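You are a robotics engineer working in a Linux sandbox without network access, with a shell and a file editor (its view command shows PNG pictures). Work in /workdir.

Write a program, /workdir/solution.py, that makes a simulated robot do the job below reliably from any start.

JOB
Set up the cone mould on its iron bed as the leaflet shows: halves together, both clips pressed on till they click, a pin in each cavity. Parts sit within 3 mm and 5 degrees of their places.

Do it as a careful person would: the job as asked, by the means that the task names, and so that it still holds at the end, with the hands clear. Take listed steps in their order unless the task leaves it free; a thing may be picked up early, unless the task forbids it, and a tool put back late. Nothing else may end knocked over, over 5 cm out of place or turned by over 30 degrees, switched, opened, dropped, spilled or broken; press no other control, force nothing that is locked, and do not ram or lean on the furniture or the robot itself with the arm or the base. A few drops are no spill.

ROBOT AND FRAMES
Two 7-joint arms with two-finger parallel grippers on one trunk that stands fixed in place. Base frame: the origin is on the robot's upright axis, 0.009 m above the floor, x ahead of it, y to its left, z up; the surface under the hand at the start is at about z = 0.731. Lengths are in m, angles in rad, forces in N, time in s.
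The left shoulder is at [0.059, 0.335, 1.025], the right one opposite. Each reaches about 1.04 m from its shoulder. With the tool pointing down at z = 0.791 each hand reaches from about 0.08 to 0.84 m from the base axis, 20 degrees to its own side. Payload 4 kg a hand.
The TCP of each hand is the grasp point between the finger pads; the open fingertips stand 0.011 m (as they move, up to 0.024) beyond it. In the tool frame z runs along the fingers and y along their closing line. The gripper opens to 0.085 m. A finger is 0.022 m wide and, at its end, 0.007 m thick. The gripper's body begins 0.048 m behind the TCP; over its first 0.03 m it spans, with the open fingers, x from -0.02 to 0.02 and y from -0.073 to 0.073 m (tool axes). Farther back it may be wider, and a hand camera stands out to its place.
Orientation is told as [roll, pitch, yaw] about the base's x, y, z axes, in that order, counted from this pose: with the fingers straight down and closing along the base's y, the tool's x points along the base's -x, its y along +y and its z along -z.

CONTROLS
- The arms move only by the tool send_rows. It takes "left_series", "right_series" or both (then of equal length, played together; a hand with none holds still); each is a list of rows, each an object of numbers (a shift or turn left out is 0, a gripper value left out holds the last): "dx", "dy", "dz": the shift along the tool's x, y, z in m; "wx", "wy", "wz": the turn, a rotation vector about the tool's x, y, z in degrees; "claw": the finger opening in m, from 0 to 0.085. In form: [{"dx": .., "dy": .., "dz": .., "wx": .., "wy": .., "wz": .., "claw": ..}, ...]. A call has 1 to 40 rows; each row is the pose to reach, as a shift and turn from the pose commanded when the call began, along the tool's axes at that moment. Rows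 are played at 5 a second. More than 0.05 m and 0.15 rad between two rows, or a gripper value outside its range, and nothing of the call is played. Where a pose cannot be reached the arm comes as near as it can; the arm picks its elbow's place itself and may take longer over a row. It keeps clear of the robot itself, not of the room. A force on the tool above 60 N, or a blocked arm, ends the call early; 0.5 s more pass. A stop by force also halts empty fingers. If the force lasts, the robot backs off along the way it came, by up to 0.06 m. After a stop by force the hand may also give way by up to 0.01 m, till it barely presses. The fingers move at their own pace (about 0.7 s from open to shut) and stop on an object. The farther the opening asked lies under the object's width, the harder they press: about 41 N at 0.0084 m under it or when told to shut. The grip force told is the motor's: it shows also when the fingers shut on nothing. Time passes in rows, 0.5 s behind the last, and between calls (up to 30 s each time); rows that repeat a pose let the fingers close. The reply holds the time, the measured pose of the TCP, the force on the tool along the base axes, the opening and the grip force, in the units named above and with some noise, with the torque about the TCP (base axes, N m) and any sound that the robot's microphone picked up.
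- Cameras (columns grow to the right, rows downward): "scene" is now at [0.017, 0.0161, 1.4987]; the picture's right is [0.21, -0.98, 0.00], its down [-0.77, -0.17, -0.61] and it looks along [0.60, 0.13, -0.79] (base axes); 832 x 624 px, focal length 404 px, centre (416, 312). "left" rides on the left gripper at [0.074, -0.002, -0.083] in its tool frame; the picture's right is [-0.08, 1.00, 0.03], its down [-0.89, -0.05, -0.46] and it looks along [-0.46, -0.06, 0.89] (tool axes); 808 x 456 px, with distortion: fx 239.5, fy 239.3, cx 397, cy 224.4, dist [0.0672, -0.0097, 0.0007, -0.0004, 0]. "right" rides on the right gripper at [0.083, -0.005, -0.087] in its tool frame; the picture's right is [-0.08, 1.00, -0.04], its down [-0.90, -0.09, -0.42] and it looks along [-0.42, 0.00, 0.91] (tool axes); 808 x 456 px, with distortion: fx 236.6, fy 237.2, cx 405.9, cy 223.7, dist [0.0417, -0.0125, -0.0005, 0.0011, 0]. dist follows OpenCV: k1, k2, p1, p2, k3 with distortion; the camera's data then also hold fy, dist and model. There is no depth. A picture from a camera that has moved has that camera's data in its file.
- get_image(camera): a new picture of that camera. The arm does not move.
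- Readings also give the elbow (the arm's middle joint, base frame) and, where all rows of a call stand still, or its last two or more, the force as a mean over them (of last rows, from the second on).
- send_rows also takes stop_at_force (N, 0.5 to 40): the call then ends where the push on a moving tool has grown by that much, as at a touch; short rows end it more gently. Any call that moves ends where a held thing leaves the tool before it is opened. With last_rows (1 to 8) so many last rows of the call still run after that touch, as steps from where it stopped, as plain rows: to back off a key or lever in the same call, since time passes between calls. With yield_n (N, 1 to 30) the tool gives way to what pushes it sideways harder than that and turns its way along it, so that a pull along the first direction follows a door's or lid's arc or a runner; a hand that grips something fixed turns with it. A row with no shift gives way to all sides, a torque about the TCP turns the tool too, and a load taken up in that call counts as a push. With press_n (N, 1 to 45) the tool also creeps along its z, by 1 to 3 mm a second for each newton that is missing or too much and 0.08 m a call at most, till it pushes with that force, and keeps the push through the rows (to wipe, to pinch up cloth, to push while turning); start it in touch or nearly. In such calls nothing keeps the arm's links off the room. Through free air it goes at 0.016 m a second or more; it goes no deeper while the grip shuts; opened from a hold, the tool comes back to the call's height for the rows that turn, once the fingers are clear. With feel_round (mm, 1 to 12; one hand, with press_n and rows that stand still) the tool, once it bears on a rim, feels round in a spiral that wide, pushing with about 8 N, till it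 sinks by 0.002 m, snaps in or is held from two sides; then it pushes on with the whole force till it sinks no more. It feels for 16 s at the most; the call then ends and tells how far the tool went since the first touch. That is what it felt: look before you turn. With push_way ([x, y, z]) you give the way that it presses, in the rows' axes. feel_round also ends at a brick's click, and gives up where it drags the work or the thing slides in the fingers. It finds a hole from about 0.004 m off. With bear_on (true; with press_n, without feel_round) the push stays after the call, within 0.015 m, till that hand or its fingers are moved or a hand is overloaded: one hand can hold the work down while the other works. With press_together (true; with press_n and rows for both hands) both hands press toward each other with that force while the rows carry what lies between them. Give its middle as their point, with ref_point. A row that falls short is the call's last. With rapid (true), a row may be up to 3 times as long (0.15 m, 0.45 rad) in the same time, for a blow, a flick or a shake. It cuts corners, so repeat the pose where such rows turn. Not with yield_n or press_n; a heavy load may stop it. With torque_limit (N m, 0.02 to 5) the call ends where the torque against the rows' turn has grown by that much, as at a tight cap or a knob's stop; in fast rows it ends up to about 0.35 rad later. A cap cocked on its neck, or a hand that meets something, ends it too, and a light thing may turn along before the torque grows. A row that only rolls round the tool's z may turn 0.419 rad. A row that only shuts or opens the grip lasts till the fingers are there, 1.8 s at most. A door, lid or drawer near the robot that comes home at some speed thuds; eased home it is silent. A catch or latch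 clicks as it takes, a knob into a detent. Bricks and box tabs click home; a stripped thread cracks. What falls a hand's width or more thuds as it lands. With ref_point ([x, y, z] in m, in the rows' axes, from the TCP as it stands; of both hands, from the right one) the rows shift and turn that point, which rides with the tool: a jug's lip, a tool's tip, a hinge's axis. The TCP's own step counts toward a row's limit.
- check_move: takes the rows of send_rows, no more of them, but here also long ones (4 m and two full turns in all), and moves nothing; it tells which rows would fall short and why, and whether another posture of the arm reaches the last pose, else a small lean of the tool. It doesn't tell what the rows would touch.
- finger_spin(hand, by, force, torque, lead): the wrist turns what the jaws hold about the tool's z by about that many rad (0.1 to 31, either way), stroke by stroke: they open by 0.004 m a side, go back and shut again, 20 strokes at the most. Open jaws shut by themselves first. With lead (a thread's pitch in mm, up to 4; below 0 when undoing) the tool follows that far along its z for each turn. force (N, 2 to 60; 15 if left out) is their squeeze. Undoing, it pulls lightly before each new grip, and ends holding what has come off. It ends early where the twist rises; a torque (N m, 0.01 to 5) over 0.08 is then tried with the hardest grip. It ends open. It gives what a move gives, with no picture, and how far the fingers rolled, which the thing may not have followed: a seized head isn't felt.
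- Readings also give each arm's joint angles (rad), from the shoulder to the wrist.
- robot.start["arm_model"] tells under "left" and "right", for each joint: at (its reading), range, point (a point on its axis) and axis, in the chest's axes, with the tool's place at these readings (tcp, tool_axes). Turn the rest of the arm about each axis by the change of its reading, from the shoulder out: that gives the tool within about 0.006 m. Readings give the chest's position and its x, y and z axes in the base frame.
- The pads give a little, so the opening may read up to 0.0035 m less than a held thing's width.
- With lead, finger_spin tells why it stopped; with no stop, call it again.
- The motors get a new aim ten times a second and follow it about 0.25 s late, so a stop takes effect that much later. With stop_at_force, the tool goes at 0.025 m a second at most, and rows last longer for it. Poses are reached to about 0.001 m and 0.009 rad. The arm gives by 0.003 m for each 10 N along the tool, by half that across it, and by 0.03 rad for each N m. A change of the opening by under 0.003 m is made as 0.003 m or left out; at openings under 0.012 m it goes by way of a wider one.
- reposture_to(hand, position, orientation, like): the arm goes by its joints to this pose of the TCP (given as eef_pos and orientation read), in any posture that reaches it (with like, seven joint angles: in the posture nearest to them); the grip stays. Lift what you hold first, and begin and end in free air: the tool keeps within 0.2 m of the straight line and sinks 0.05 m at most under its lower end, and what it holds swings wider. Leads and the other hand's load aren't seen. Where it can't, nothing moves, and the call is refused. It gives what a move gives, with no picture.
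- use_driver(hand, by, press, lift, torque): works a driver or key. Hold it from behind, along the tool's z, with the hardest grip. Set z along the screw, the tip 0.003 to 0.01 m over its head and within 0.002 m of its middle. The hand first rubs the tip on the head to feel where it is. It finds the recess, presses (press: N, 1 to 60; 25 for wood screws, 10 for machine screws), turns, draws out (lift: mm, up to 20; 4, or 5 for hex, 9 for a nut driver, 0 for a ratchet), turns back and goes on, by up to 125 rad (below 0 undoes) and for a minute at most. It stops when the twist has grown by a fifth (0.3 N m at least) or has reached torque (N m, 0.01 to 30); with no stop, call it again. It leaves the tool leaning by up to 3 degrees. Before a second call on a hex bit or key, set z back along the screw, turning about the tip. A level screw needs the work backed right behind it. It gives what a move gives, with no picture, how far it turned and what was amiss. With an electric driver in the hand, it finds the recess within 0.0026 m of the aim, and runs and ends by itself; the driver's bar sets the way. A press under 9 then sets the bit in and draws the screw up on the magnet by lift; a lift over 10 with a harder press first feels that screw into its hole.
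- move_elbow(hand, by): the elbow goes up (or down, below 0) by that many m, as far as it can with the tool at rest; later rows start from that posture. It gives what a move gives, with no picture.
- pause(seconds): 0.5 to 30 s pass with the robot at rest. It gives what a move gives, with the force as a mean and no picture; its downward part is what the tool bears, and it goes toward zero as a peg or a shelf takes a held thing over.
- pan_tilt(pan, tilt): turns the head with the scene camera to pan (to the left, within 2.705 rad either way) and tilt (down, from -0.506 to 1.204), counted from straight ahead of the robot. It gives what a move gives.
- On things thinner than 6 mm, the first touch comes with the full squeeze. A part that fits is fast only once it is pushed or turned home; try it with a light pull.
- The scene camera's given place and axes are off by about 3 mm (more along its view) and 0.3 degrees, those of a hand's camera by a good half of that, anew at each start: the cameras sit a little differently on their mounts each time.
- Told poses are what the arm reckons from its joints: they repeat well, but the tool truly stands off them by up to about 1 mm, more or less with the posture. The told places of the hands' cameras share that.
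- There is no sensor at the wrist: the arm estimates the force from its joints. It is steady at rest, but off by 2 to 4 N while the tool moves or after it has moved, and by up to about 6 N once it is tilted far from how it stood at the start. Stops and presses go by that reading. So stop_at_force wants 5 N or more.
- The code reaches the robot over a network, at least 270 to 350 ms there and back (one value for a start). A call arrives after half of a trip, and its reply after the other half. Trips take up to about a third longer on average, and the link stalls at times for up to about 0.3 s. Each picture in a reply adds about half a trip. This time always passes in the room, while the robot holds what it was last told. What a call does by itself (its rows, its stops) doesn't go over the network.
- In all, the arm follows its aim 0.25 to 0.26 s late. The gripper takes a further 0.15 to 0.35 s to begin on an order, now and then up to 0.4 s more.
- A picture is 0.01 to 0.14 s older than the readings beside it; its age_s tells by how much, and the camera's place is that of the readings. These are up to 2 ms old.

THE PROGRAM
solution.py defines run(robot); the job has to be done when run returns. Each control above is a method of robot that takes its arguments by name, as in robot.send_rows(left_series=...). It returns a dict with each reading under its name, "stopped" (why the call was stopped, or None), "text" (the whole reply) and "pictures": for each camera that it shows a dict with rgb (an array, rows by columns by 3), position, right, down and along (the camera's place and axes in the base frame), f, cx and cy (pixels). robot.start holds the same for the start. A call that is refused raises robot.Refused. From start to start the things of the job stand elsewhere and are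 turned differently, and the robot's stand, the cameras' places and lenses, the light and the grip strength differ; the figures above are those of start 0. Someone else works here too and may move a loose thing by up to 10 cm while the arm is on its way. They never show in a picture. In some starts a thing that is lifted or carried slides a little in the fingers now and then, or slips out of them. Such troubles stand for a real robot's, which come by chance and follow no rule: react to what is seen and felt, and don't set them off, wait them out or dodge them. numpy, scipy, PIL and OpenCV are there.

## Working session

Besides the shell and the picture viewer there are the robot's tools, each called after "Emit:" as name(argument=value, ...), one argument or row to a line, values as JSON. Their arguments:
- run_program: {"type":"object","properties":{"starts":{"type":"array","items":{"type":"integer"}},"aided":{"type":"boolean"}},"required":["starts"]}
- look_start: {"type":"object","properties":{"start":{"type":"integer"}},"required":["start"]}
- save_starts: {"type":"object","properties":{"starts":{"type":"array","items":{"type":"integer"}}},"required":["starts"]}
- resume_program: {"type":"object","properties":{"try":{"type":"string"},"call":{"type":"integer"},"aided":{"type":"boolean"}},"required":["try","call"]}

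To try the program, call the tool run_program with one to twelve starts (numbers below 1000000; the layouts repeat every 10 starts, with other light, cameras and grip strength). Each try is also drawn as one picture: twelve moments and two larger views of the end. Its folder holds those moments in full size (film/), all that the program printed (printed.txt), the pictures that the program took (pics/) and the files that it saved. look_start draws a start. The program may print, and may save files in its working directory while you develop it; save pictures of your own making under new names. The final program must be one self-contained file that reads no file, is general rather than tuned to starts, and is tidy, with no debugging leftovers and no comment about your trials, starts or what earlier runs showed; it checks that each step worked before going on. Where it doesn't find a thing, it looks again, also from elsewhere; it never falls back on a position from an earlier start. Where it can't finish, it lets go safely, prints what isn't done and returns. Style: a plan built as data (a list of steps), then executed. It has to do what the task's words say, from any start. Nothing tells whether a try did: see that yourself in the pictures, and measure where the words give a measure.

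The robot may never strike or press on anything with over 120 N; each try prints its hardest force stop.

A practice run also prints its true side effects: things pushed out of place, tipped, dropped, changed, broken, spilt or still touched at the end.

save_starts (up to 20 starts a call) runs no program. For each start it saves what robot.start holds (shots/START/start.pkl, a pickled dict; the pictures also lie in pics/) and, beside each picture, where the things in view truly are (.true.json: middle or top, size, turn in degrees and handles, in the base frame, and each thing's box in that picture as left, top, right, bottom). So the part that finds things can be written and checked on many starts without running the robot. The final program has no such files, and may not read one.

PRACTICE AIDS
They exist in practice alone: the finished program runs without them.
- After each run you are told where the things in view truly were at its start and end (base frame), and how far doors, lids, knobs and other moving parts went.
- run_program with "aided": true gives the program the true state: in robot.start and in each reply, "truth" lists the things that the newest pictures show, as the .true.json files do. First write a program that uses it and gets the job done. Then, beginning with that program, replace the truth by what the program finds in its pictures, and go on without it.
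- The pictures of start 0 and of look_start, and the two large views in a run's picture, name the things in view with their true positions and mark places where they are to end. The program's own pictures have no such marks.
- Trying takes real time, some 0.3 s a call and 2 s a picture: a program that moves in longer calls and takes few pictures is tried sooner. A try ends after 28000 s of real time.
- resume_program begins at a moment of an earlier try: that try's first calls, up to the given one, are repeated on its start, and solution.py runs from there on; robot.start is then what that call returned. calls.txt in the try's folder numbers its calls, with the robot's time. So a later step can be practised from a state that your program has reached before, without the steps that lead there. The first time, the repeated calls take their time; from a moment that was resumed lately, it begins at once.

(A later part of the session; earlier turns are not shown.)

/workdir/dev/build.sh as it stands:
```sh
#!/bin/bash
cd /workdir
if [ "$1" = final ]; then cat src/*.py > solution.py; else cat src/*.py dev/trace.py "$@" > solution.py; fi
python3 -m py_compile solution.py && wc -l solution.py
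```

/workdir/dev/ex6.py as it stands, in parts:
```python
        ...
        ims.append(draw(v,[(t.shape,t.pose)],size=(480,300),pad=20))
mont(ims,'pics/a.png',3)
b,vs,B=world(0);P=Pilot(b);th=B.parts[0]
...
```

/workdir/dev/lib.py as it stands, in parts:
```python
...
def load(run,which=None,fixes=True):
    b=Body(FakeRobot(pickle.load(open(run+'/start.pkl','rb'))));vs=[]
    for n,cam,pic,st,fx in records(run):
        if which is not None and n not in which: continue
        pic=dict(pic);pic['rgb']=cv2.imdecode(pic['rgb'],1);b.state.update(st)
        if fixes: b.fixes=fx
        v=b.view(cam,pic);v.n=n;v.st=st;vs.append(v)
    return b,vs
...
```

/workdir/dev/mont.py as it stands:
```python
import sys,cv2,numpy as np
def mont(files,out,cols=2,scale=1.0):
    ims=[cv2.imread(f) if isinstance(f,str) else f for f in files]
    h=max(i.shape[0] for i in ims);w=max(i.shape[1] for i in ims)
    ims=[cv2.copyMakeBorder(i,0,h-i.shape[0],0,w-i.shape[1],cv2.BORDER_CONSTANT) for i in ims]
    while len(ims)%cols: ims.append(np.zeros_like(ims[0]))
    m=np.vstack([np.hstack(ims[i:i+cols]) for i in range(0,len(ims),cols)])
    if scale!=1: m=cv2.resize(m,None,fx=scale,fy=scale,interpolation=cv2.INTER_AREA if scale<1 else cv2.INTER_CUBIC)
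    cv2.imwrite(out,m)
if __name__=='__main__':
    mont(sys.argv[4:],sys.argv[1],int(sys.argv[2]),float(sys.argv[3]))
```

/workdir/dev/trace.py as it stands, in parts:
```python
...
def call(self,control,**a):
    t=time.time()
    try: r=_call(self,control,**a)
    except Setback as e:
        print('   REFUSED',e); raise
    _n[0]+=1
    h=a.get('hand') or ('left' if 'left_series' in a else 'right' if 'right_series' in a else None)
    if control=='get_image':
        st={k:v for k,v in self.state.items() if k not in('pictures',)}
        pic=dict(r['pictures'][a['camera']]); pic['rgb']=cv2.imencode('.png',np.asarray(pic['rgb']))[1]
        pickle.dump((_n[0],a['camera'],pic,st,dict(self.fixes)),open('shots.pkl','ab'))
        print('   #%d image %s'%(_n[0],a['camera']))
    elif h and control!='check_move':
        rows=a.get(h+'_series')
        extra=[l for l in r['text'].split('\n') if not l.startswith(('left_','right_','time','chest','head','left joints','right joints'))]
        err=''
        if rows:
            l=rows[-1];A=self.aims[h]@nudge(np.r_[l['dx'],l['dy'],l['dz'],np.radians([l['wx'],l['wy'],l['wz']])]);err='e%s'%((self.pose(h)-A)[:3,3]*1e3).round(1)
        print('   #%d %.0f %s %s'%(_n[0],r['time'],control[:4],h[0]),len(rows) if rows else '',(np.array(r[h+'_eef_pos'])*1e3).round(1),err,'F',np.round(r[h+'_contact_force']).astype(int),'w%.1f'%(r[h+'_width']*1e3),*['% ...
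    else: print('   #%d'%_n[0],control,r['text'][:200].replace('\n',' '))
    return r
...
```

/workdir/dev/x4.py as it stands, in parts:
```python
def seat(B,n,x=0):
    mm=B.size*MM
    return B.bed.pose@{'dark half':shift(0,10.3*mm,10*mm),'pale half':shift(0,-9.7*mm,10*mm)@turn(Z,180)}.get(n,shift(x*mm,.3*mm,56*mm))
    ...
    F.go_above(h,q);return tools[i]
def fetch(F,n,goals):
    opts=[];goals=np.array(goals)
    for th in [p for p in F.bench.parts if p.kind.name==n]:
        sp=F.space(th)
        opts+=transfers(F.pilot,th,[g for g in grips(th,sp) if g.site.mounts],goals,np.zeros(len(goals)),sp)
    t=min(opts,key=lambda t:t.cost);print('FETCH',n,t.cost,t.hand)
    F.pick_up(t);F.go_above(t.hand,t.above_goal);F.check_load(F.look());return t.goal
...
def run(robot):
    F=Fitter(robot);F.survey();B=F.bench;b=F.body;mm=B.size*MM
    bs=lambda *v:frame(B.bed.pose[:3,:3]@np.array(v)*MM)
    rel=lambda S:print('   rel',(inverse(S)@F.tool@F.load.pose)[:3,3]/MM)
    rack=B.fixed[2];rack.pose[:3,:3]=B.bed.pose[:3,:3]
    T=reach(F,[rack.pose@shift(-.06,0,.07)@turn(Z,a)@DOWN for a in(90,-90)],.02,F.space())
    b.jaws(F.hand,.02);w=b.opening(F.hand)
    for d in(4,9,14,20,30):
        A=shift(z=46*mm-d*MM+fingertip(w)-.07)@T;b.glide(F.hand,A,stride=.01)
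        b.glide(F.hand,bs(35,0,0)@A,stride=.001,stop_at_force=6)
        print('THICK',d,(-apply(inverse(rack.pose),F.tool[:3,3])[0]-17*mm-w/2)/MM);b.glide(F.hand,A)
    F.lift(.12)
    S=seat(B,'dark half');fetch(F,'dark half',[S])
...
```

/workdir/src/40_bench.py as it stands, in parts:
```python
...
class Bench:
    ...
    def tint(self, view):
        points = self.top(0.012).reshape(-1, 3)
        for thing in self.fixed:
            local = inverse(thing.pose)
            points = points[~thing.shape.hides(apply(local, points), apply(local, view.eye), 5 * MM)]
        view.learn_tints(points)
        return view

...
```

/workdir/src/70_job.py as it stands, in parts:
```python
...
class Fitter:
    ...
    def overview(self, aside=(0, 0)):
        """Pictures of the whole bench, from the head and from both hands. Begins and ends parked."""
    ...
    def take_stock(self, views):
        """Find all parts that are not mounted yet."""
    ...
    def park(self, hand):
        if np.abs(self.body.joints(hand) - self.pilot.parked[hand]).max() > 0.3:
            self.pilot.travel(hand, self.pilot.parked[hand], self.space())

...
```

```bash
cd /workdir && tail -n +22 runs/009_start32/log.txt | cut -c1-200 | head -40
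```

```text
   #21 58 send l 3 [680.3 231.6 872.7] e[-0.4 -0.1 -0.3] F [ 0 -1  0] w20.4 left_mean force right_mean force left joints allow a turn about the tool's z of
   #22 60 send l 8 [680.7 231.6 804.2] e[ 0.  -0.1 -0.4] F [-1  0  1] w20.4 left joints allow a turn about the tool's z of
   #23 68 send l 36 [678.8 198.4 803.6] e[-0.2  1.7 -1. ] F [ 1  3 -1] w21.2 stop_=6 left joints allow a turn about the tool's z of
THICK 4 -0.6186178647766896
   #24 70 send l 3 [680.5 231.2 804.7] e[-0.2 -0.5  0.1] F [ 0 -1 -1] w20.4 left joints allow a turn about the tool's z of
   #25 71 send l 2 [681.  231.1 799.6] e[ 0.3 -0.6 -0. ] F [ 0 -1  0] w20.4 left joints allow a turn about the tool's z of
   #26 77 send l 36 [679.5 209.4 800.2] e[ 0.5 12.7  0.6] F [0 3 0] w20.4 stop_=6 stopped in row 28 (left hand): TOUCH; the commanded pose now lies on the row's line, as far along as the tool got left
THICK 9 10.402142942671965
   #27 79 send l 2 [680.5 230.3 799. ] e[-0.2 -1.4 -0.6] F [0 0 1] w20.4 left joints allow a turn about the tool's z of
   #28 80 send l 2 [681.1 231.9 794.3] e[ 0.4  0.2 -0.3] F [0 0 1] w20.4 left joints allow a turn about the tool's z of
   #29 86 send l 37 [679.7 211.9 795.2] e[ 0.7 15.2  0.6] F [2 2 0] w20.0 stop_=6 stopped in row 27 (left hand): TOUCH; the commanded pose now lies on the row's line, as far along as the tool got left
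THICK 14 12.908787863804054
   #30 87 send l 2 [680.6 230.9 793.8] e[-0.1 -0.8 -0.8] F [-1  0 -1] w20.4 left joints allow a turn about the tool's z of
   #31 89 send l 2 [681.2 231.8 788.6] e[ 0.5  0.1 -0. ] F [-2  1  0] w20.4 left joints allow a turn about the tool's z of
   #32 95 send l 37 [679.5 211.9 789.4] e[ 0.5 15.2  0.8] F [0 3 0] w20.0 stop_=6 stopped in row 28 (left hand): TOUCH; the commanded pose now lies on the row's line, as far along as the tool got left
THICK 20 12.899369146545707
   #33 96 send l 2 [680.9 230.1 787.8] e[ 0.2 -1.6 -0.8] F [-1  0  0] w20.4 left joints allow a turn about the tool's z of
   #34 98 send l 2 [681.2 232.  778.8] e[0.5 0.3 0.2] F [-1 -1  0] w20.4 left joints allow a turn about the tool's z of
   #35 104 send l 37 [679.9 212.1 779. ] e[ 0.9 15.4  0.4] F [0 3 0] w20.4 stop_=6 stopped in row 27 (left hand): TOUCH; the commanded pose now lies on the row's line, as far along as the tool got lef
THICK 30 13.11798467737229
   #36 105 send l 2 [680.8 231.6 778.8] e[ 0.1 -0.1  0.2] F [ 0 -1  1] w20.4 left joints allow a turn about the tool's z of
   #37 108 send l 9 [681.3 231.3 898.9] e[ 0.5 -0.3  0.1] F [1 1 0] w20.4 left joints allow a turn about the tool's z of
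FETCH dark half 0.6516071104910814 right
   #38 115 send l 17 [ 329.9  309.1 1079.8] e[-0.1 -0.9 -0.2] F [-1  0 -2] w20.4 left joints allow a turn about the tool's z of
   #39 117 repo l  [ 329.5  310.1 1079.8]  F [0 0 0] w20.4
   #40 121 send r 13 [ 467.5 -265.4  850.7] e[ 1.4 -1.1 -0.9] F [-2 -1 -2] w85.2 right joints allow a turn about the tool's z of
   #41 image right
seen dark half 0.8374915227420474 (np.float64(0.0015079521805482661), np.float64(0.07885427474060658))
   #42 124 send r 6 [ 468.4 -265.7  821.4] e[ 0.8 -1.1 -0.6] F [-2 -1 -1] w44.4 left_mean force right_mean force right joints allow a turn about the tool's z of
   #43 126 send r 3 [ 467.3 -264.4  787. ] e[ 0.7 -1.1 -0.6] F [-2  0  0] w44.4 stop_=8.0 right joints allow a turn about the tool's z of
   #44 128 send r 3 [ 467.2 -264.4  787. ] e[ 0.6 -1.1 -0.6] F [-2  0  0] w20.0 left_mean force right_mean force right joints allow a turn about the tool's z of
   #45 130 send r 6 [ 468.  -264.3  852.5] e[ 1.4 -1.  -0.1] F [-2 -2 -3] w9.2 stopped in row 6 (right hand): the held thing left the tool; the commanded pose is now the measured one right joints allo
Traceback (most recent call last):
  File "solution.py", line 1645, in run
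    try: f(robot)
         ~^^^^^^^
  File "solution.py", line 1679, in run
    S=seat(B,'dark half');fetch(F,'dark half',[S])
                          ~~~~~^^^^^^^^^^^^^^^^^^^
  File "solution.py", line 1665, in fetch
```

```bash
cd /workdir && python3 - <<'E'
s=open('dev/trace.py').read()
s=s.replace("if k not in self.robot.start and k!='stopped']","if k not in self.robot.start and k!='stopped' and 'joints' not in k and 'mean' not in k]").replace(",'TOUCH') for",",'TOUCH').split('; the commanded')[0] for")
open('dev/trace.py','w').write(s)
s=open('dev/x4.py').read()
a=s.index("    rack=B.fixed[2]");b=s.index("    S=seat(B,'dark half')")
s=s[:a]+s[b:]
s=s.replace("def fetch(F,n,goals):","""def fetch(F,n,goals):
    for k in range(3):
        try: return fetch1(F,n,goals)
        except Setback as e:
            print('SETBACK',e);F.load=None;F.park(F.hand);F.take_stock([F.bench.tint(v) for v in F.overview()])
def fetch1(F,n,goals):""")
open('dev/x4.py','w').write(s)
E
dev/build.sh dev/x4.py
```

```text
1728 solution.py
```

Emit:
run_program(
  starts=[32],
)

```text
start 32: the program ran to its end; ended at 565 s after 242 calls; force stops 0; side effects: none; picture: runs/010_start32/film.png
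truly, at the start (base frame, m): dark mould half middle [0.465, -0.27, 0.762], turned 18.0 degrees; pale mould half middle [0.735, 0.054, 0.762], turned -57.0 degrees; piercing pin middle [0.487, -0.036, 0.754], turned -156.0 degrees; piercing pin middle [0.929, 0.168, 0.754], turned 81.0 degrees; piercing pin middle [0.518, 0.054, 0.754], turned 5.0 degrees; piercing pin middle [0.752, -0.093, 0.754], turned 10.0 degrees; red spring clip middle [0.63, -0.273, 0.747], turned -155.0 degrees; red spring clip middle [0.608, -0.392, 0.747], turned 19.0 degrees; ring burr middle [0.546, -0.49, 0.75], turned -119.0 degrees; burr spindle middle [0.696, -0.535, 0.815], turned -93.0 degrees
truly, at the end (base frame, m): dark mould half middle [0.657, -0.099, 0.772], turned -93.0 degrees; pale mould half middle [0.64, -0.098, 0.772], turned -93.0 degrees; piercing pin middle [0.649, -0.114, 0.787], turned 73.0 degrees; piercing pin middle [0.929, 0.168, 0.754], turned 81.0 degrees; piercing pin middle [0.647, -0.145, 0.787], turned 87.0 degrees; piercing pin middle [0.651, -0.083, 0.787], turned 73.0 degrees; red spring clip middle [0.654, -0.024, 0.781], turned -90.0 degrees; red spring clip middle [0.647, -0.168, 0.781], turned -93.0 degrees; mould leaflet middle [0.937, -0.114, 0.878], turned -96.0 degrees; ring burr middle [0.546, -0.49, 0.75], turned -119.0 degrees
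```

```bash
cd /workdir && sed -n '/^PALE/,$p' runs/010_start32/log.txt | grep -v ' repo \| image ' | cut -c1-150 | head -150
```

```text
PALE 0.8924724112990687 [ 0.127 24.445  0.504]
reach 1.7754793758720386 left 2
   #55 137 send l 9 [636.2 -97.5 839.7] e[ 0.1 -0.1 -0.3] F [ 0 -1  0] w85.2
   #57 140 send l 3 [636.4 -97.  840.4] e[0.3 0.4 0.4] F [-1  0 -2] w80.0
   #58 144 send l 4 [636.1 -97.4 774.9] e[-0.  -0.  -0.1] F [-1  0  1] w80.0 stop_=8
   #59 147 send l 9 [650.9 -98.  774.3] e[-0.2  0.1 -0.7] F [-1 -1 -1] w80.0 stop_=8
   #60 148 send l 3 [655.5 -97.7 774.9] e[ 0.4  0.6 -0.1] F [-2 -1 -1] w80.0 stop_=8
   #61 150 send l 3 [657.8 -98.  775.4] e[-0.3  0.4  0.4] F [-2 -1 -1] w80.0 stop_=8
   #62 151 send l 3 [660.8 -98.8 774.3] e[-0.3 -0.3 -0.7] F [ 0 -1 -1] w80.0 stop_=8
   #63 153 send l 3 [664.3 -98.2 774.9] e[ 0.2  0.5 -0.1] F [-1 -1 -1] w80.0 stop_=8
   #64 154 send l 2 [666.3 -98.6 774.8] e[ 0.2  0.2 -0.2] F [-2  0 -1] w80.0 stop_=8
   #65 155 send l 2 [667.  -98.8 775.1] e[-0.1  0.   0.1] F [-3 -1 -1] w80.0 stop_=8
   #66 157 send l 6 [666.9 -99.1 839.9] e[-0.2 -0.3 -0.1] F [ 0 -1 -2] w80.0
PALE 0.8800943630202416 [-0.204 -0.249  0.699]
reach 0.46516678618505397 right 0
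   #68 164 send l 24 [ 329.7  310.2 1080.6] e[-0.3  0.2  0.6] F [ 0 -1  0] w80.0
   #69 170 send r 21 [650.8 -98.3 852.6] e[ 0.1 -0.2 -0.1] F [-1 -1 -2] w84.8
   #70 172 send r 3 [650.9 -98.5 853. ] e[ 0.2 -0.4  0.3] F [ 0  0 -1] w64.8
   #71 176 send r 4 [651.5 -98.6 787.9] e[ 0.8 -0.5  0.2] F [ 0  0 -1] w64.8 stop_=8
   #72 182 send r 3 [651.7 -98.5 788.2] e[ 1.  -0.4  0.5] F [ 0  0 -1] w40.4
SQ 0.0404 0.04026930094603292
   #73 184 send r 3 [651.7 -98.5 788.3] e[ 1.  -0.4  0.6] F [ 0  0 -1] w64.8
   #74 186 send r 6 [651.8 -98.8 852.9] e[ 1.1 -0.7  0.2] F [ 0 -2 -3] w64.8
FETCH clip 3.2484670239226396 right
   #76 190 send r 3 [651.6 -98.8 852.6] e[ 0.9 -0.7 -0.1] F [ 0 -2 -3] w84.8
   #77 196 send r 23 [ 613.3 -281.1  824.7] e[-0.1 -0.3  0.1] F [1 1 0] w84.8
seen clip 0.7524893098985753 (np.float64(0.0009564545002445191), np.float64(0.1289560488404632))
   #80 200 send r 6 [ 614.2 -280.6  794.4] e[ 0.1 -0.4 -0.5] F [2 1 2] w68.8
   #81 203 send r 3 [ 613.6 -279.7  760.3] e[-0.3  0.1 -0.2] F [1 1 2] w68.8 stop_=8.0
   #82 205 send r 3 [ 613.5 -279.6  760.4] e[-0.4  0.2 -0.1] F [1 1 3] w45.6
   #83 207 send r 6 [ 613.9 -279.5  826.2] e[-0.   0.3  0.7] F [ 3  1 -1] w45.6
   #84 216 send r 37 [654.  -37.1 863.3] e[0.2 0.  0.9] F [-1  1 -1] w45.6
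load 0.40227586909028945 [ 1.255  0.349 -2.452] [-0.172 16.915  0.545]
   #87 220 send r 5 [653.8 -39.6 831.6] e[-0.1 -0.2  0.2] F [-1  1 -1] w45.6
   rel [-0.216  0.032 36.23 ]
   #88 222 send r 7 [654.2 -39.3 820.1] e[ 0.3  0.1 -0.3] F [-1  0  1] w45.6 stop_=12
   rel [ 0.103 -0.353 24.73 ]
   #89 224 send r 5 [653.6 -39.3 813.5] e[-0.3  0.1  0.1] F [-2  1  1] w45.6 stop_=12
   rel [ 0.075  0.246 18.13 ]
   #90 225 send r 4 [654.  -39.  806.9] e[ 0.1  0.4 -0.5] F [-2  0  0] w45.6 stop_=12
   rel [ 0.393 -0.139 11.53 ]
   #91 227 send r 3 [654.  -39.2 803.8] e[0.1 0.2 0.4] F [-1  0  1] w45.6 stop_=12
   rel [ 0.193 -0.149  8.43 ]
   #92 228 send r 3 [654.1 -39.1 800.3] e[0.2 0.3 0.9] F [-2  0  2] w45.6 stop_=12
   rel [ 0.291 -0.225  4.835]
   #93 230 send r 2 [654.3 -39.5 799.3] e[ 0.4 -0.1  1.9] F [0 1 4] w45.6 stop_=12
   rel [-0.107 -0.467  3.74 ]
   #94 231 send r 2 [654.  -39.9 798.2] e[ 0.1 -0.5  2.8] F [-2  1  6] w45.6 stop_=12
   rel [-0.533 -0.172  2.498]
   #96 234 send r 3 [653.2 -37.6 797.8] e[-0.7  1.8  2.4] F [-1 -1  0] w57.6
   #97 236 send r 6 [653.7 -39.1 860.7] e[-0.2  0.3  0.3] F [-1  0 -1] w57.6
   #98 238 send r 3 [653.8 -39.3 860.5] e[-0.1  0.1  0.1] F [-1  0 -1] w85.2
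CLIP 0.43130815338590917 [-0.034  0.578  1.632]
reach 0.6475443818274157 left 2
   #100 249 send r 40 [ 425.9 -516.1 1084.2] e[-0.7  0.4 -0.3] F [ 1  0 -1] w85.2
   #101 251 send r 7 [ 329.5 -419.6 1080.1] e[-0.5  0.4  0.1] F [ 2 -2 -3] w85.2
   #102 257 send l 21 [654.7 -23.9 894.5] e[ 0.2 -0.2 -0.4] F [-1  0  0] w80.0
   #104 261 send l 3 [654.3 -23.6 894.9] e[-0.2  0.1 -0. ] F [ 0 -1 -1] w0.0
   #105 263 send l 4 [654.4 -23.5 829.7] e[-0.1  0.2 -0.2] F [ 1  0 -1] w0.0
   #106 266 send l 15 [654.6 -23.6 823. ] e[0.1 0.1 7.1] F [0 0 2] w0.0 stop_=6 stopped in row 13 (left hand): TOUCH stopped in row 13 (left hand)
   #107 268 send l 5 [655.  -23.9 822.6] e[ 0.4 -0.3 -0.4] F [-2  2 10] w0.0 press=10
[-0.215 -0.55   2.261]
   #108 270 send l 5 [655.2 -24.1 822.1] e[ 0.2 -0.2 -0.5] F [-4  4 15] w0.0 press=15
[-0.405 -0.759  1.761]
   #109 272 send l 5 [655.  -24.2 821.4] e[-0.2 -0.1 -0.7] F [-6  6 20] w0.0 press=20 heard: snap heard
[-0.515 -0.564  1.061]
   #110 273 send l 5 [655.  -24.2 821.3] e[-0.   0.  -0.1] F [-8  7 25] w0.0 press=25
[-0.515 -0.564  0.961]
   #111 275 send l 5 [655.  -24.2 821.3] e[0. 0. 0.] F [-10   8  30] w0.0 press=30
[-0.515 -0.564  0.961]
   #112 277 send l 5 [655.  -24.2 821.2] e[ 0.   0.  -0.1] F [-12  10  36] w0.0 press=35
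[-0.515 -0.564  0.861]
   #113 279 send l 5 [655.  -24.2 821.2] e[0. 0. 0.] F [-14  11  41] w0.0 press=40
[-0.515 -0.564  0.861]
   #114 281 send l 5 [655.  -24.2 821.1] e[ 0.   0.  -0.1] F [-16  12  46] w0.0 press=45
[-0.515 -0.564  0.761]
   #115 283 send l 6 [655.  -24.3 850.8] e[ -0.   -0.1 -35.3] F [ 0  0 -2] w0.0
FETCH clip 2.7768541285605894 right
   #116 289 send l 21 [ 330.8  311.4 1079.6] e[ 0.8  1.4 -0.4] F [0 0 0] w0.0
   #117 294 send r 16 [ 619.9 -388.5  827.9] e[-0.1 -1.1 -0.7] F [ 0 -1 -2] w85.2
seen clip 0.6808533821073378 (np.float64(0.0010278799908022371), np.float64(0.4747816328866069))
   #120 298 send r 6 [ 621.  -387.9  799.3] e[ 0.2 -0.2  0.1] F [-2 -1  0] w69.2
   #121 301 send r 3 [ 620.8 -387.2  764.1] e[ 0.1  0.4 -0. ] F [-2 -3 -1] w69.2 stop_=8.0
   #122 303 send r 3 [ 620.8 -387.3  764.4] e[0.1 0.3 0.3] F [-2 -3 -1] w45.6
   #123 305 send r 6 [ 620.4 -388.   829.3] e[-0.3 -0.4  0.2] F [-1  0 -3] w45.6
SETBACK the right arm was stopped on its way: stopped (right hand): the held thing left the tool; the commanded pose is now the measured one
   #125 312 send r 16 [ 330.2 -420.1 1079.6] e[ 0.2 -0.1 -0.4] F [ 1 -1 -3] w34.4
   #128 317 send l 6 [ 450.8  280.4 1040.2] e[0.8 0.4 0.2] F [ 0  2 -1] w84.8
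   #130 320 send l 8 [ 740.8  301.4 1040. ] e[0.8 1.4 0. ] F [ 0 -1 -2] w84.8
   #132 323 send l 8 [ 680.5   31.  1040.4] e[0.5 1.  0.4] F [ 0  0 -2] w84.8
   #134 326 send l 11 [ 330.   311.  1078.9] e[ 0.   1.  -1.1] F [ 0  0 -1] w84.8
   #135 329 send r 6 [ 480.  -379.9 1039.8] e[ 0.   0.1 -0.2] F [ 0  0 -1] w85.2
   #137 332 send r 8 [ 719.9 -250.1 1039.6] e[-0.1 -0.1 -0.4] F [ 1 -1  0] w85.2
   #139 335 send r 9 [ 419.6  -60.3 1040. ] e[-0.4 -0.3  0. ] F [ 1  1 -1] w85.2
   #141 338 send r 10 [ 329.8 -420.  1080. ] e[-0.2 -0.   0. ] F [1 0 0] w85.2
FETCH clip 1.9701209453605277 right
   #142 349 send r 29 [ 610.2 -325.   827.6] e[-0.  -0.1 -0.6] F [-2 -1 -1] w85.2
seen clip 0.588523252936587 (np.float64(0.0021645616487922584), np.float64(0.8697037710373126))
   #145 354 send r 6 [ 612.5 -324.5  798.2] e[ 0.1 -0.3 -0.2] F [-2 -2 -1] w69.2
   #146 357 send r 3 [ 611.9 -324.4  763.4] e[-0.4 -0.4 -0.1] F [-1 -1 -2] w69.2 stop_=8.0
   #147 359 send r 3 [ 612.1 -324.   763.8] e[-0.2  0.   0.3] F [-2 -1 -1] w45.6
   #148 361 send r 6 [ 612.4 -323.7  828.9] e[0.1 0.3 0.4] F [-1 -2 -3] w45.6
   #149 366 send r 21 [ 646.8 -189.9  861.4] e[ 0.  -0.3  0.3] F [0 1 0] w45.6
load 0.21588254505934787 [-4.884  0.194 -0.972] [-0.158 -4.801 -0.184]
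   #152 371 send r 4 [ 647.4 -184.2  834.2] e[0.2 0.2 0.1] F [-2  0  0] w45.6
   rel [ 0.246 -0.175 36.103]
   #153 373 send r 7 [ 647.1 -184.5  822.5] e[-0.1 -0.1 -0.6] F [-1  0  1] w45.6 stop_=12
   rel [-0.064  0.11  24.415]
   #154 375 send r 5 [ 647.4 -184.7  816.3] e[ 0.2 -0.3  0.2] F [-1 -1  1] w45.6 stop_=12
   rel [-0.249 -0.222 18.215]
   #155 376 send r 4 [ 647.6 -184.6  810.4] e[ 0.4 -0.2  0.3] F [0 2 1] w45.6 stop_=12
   rel [-0.137 -0.394 12.327]
   #156 378 send r 3 [ 646.9 -184.5  806.3] e[-0.3 -0.1  0.2] F [0 0 1] w45.6 stop_=12
   rel [-0.069  0.31   8.227]
   #157 379 send r 3 [ 647.1 -184.5  802.2] e[-0.1 -0.1  0.1] F [-1  0  0] w45.6 stop_=12
   rel [-0.06   0.087  4.126]
   #158 380 send r 2 [ 647.2 -184.4  800. ] e[-0.   0.  -0.1] F [-1  2  1] w45.6 stop_=12
   rel [ 0.045 -0.008  1.926]
   #159 382 send r 2 [ 647.4 -184.4  799.5] e[0.2 0.  1.4] F [-1  1  4] w45.6 stop_=12
   rel [ 0.065 -0.185  1.463]
   #161 384 send r 2 [ 647.4 -184.4  799.5] e[0.2 0.  1.4] F [-1  1  4] w45.6
   rel [ 0.065 -0.185  1.463]
   #162 385 send r 2 [ 647.4 -184.3  799.5] e[0.2 0.1 2.4] F [-1  1  5] w45.6
   rel [ 0.165 -0.18   1.463]
   #163 386 send r 2 [ 647.4 -184.5  799.3] e[ 0.2 -0.1  3.2] F [-2  1  7] w45.6
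   rel [-0.027 -0.19   1.287]
   #164 387 send r 2 [ 647.4 -184.5  799.3] e[ 0.2 -0.1  4.2] F [-2  0  8] w45.6
   rel [-0.02  -0.166  1.311]
   #165 389 send r 2 [ 647.5 -184.4  799.2] e[0.3 0.  5.1] F [-3  0 10] w45.6
   rel [ 0.088 -0.261  1.223]
   #166 390 send r 3 [ 647.6 -184.4  799.1] e[0.4 0.  7. ] F [-4  0 13] w45.6
   rel [ 0.107 -0.337  1.17 ]
   #167 391 send r 3 [ 647.7 -184.3  799. ] e[0.5 0.1 8.9] F [-5 -1 16] w45.6
   rel [ 0.223 -0.432  1.106]
   #168 393 send r 2 [ 647.3 -184.3  799.4] e[0.1 0.1 1.3] F [-1  1  4] w45.6
   #169 394 send r 3 [ 646.8 -184.7  798.2] e[-0.4 -0.3  0.1] F [-2  0  0] w57.6
   #170 397 send r 6 [ 646.8 -184.3  863. ] e[-0.4  0.1 -0.1] F [0 0 0] w57.6
   #171 399 send r 3 [ 646.9 -184.4  862.9] e[-0.3  0.  -0.2] F [-1  0  0] w85.2
CLIP 0.5346979467258546 [ 4.017 -0.216  0.747]
FETCH pin 0.9213588939356127 left
   #173 411 send r 25 [ 329.  -419.9 1079.8] e[-1.   0.1 -0.2] F [ 2  0 -1] w85.2
   #175 418 send l 18 [521.9  22.3 830.4] e[ 1.3  1.7 -0.5] F [0 1 0] w84.8
seen pin 0.7031045534074006 (np.float64(0.0013773289501573195), np.float64(0.18319901287846818))
   #178 422 send l 6 [521.4  22.3 800.9] e[ 0.1  0.6 -0.1] F [ 1 -1  1] w38.0
   #179 424 send l 3 [521.2  21.3 766. ] e[-0.1  0.3 -0. ] F [1 0 0] w38.0 stop_=8.0
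   #180 426 send l 3 [521.2  21.4 766.3] e[-0.1  0.4  0.3] F [ 1 -1  0] w15.6
   #181 428 send l 6 [521.1  21.2 830.8] e[-0.2  0.2 -0.2] F [ 0  0 -1] w15.6
load 0.5478563773882579 [ 0.149 -0.258  0.816] [0.522 1.271 0.046]
   #186 442 send l 3 [ 628.6 -143.5  869.1] e[ 0.4 -0.1 -0.4] F [ 0  0 -1] w15.6
   rel [ 0.374 -0.028 54.498]
```

```bash
cd /workdir && sed -n '/#186 /,$p' runs/010_start32/log.txt | grep  'PIN\|load\|seen\|heard\|#19[0-3]' | cut -c1-150; cat > dev/pics.py <<'E'
from lib import *
run=glob.glob('runs/%s*'%sys.argv[1])[0];ns=list(map(int,sys.argv[2:]))
b,vs=load(run,ns)
ims=[]
for v in vs:
    im=v.image[...,::-1].astype(np.uint8).copy();cv2.putText(im,str(v.n),(10,25),0,.8,(0,255,255),2);ims.append(im)
mont(ims,'pics/a.png',2,0.9)
E
python3 dev/pics.py 010_start32 86 95 151 160 185 191; ls runs/010_start32/film; grep -n "image" runs/010_start32/log.txt | awk '{printf $2" "}'
```

```text
   #190 449 send l 2 [ 628.5 -143.5  816. ] e[ 0.3 -0.1  1.5] F [0 0 0] w15.6 stop_=8
   #191 image left
   #192 452 send l 3 [ 628.4 -143.1  814.7] e[0.2 0.3 0.2] F [ 1  1 -3] w20.8
   #193 454 send l 6 [ 627.9 -143.3  880.1] e[-0.3  0.1  0.6] F [ 0  0 -3] w20.8
PIN 0.14045435877520066 [0.204 0.455 0.353] (np.float64(0.0006111455132111545), np.float64(1.617998830754373))
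seen pin 0.6561425670332975 (np.float64(0.002668497361007759), np.float64(0.10886819395129163))
load 0.5377246700548525 [ 0.235 -0.177  0.621] [-0.066  1.248 -0.167]
PIN 0.13844940184250593 [-0.511  0.047  0.226] (np.float64(0.0005606871816965838), np.float64(1.6070317105690461))
seen pin 0.6372783016017913 (np.float64(0.0013525530393975005), np.float64(0.10014787427860249))
load 0.6552198374428982 [-0.363 -0.186  0.089] [-0.229  1.289  0.18 ]
PIN 0.1473436276160412 [-1.662  0.006  2.661] (np.float64(0.0031377450833566457), np.float64(1.286019823065404))
00_0s.png
01_17s.png
02_51s.png
03_81s.png
04_111s.png
05_144s.png
06_186s.png
07_234s.png
08_294s.png
09_371s.png
10_468s.png
11_565s.png
#3 #5 #7 #9 #12 #14 #16 #20 #27 #35 #39 #46 #54 #67 #75 #79 #86 #95 #99 #119 #127 #129 #131 #133 #136 #138 #140 #144 #151 #160 #172 #177 #185 #191 #195 #199 #212 #218 #222 #225 #232 #238 #242 
```

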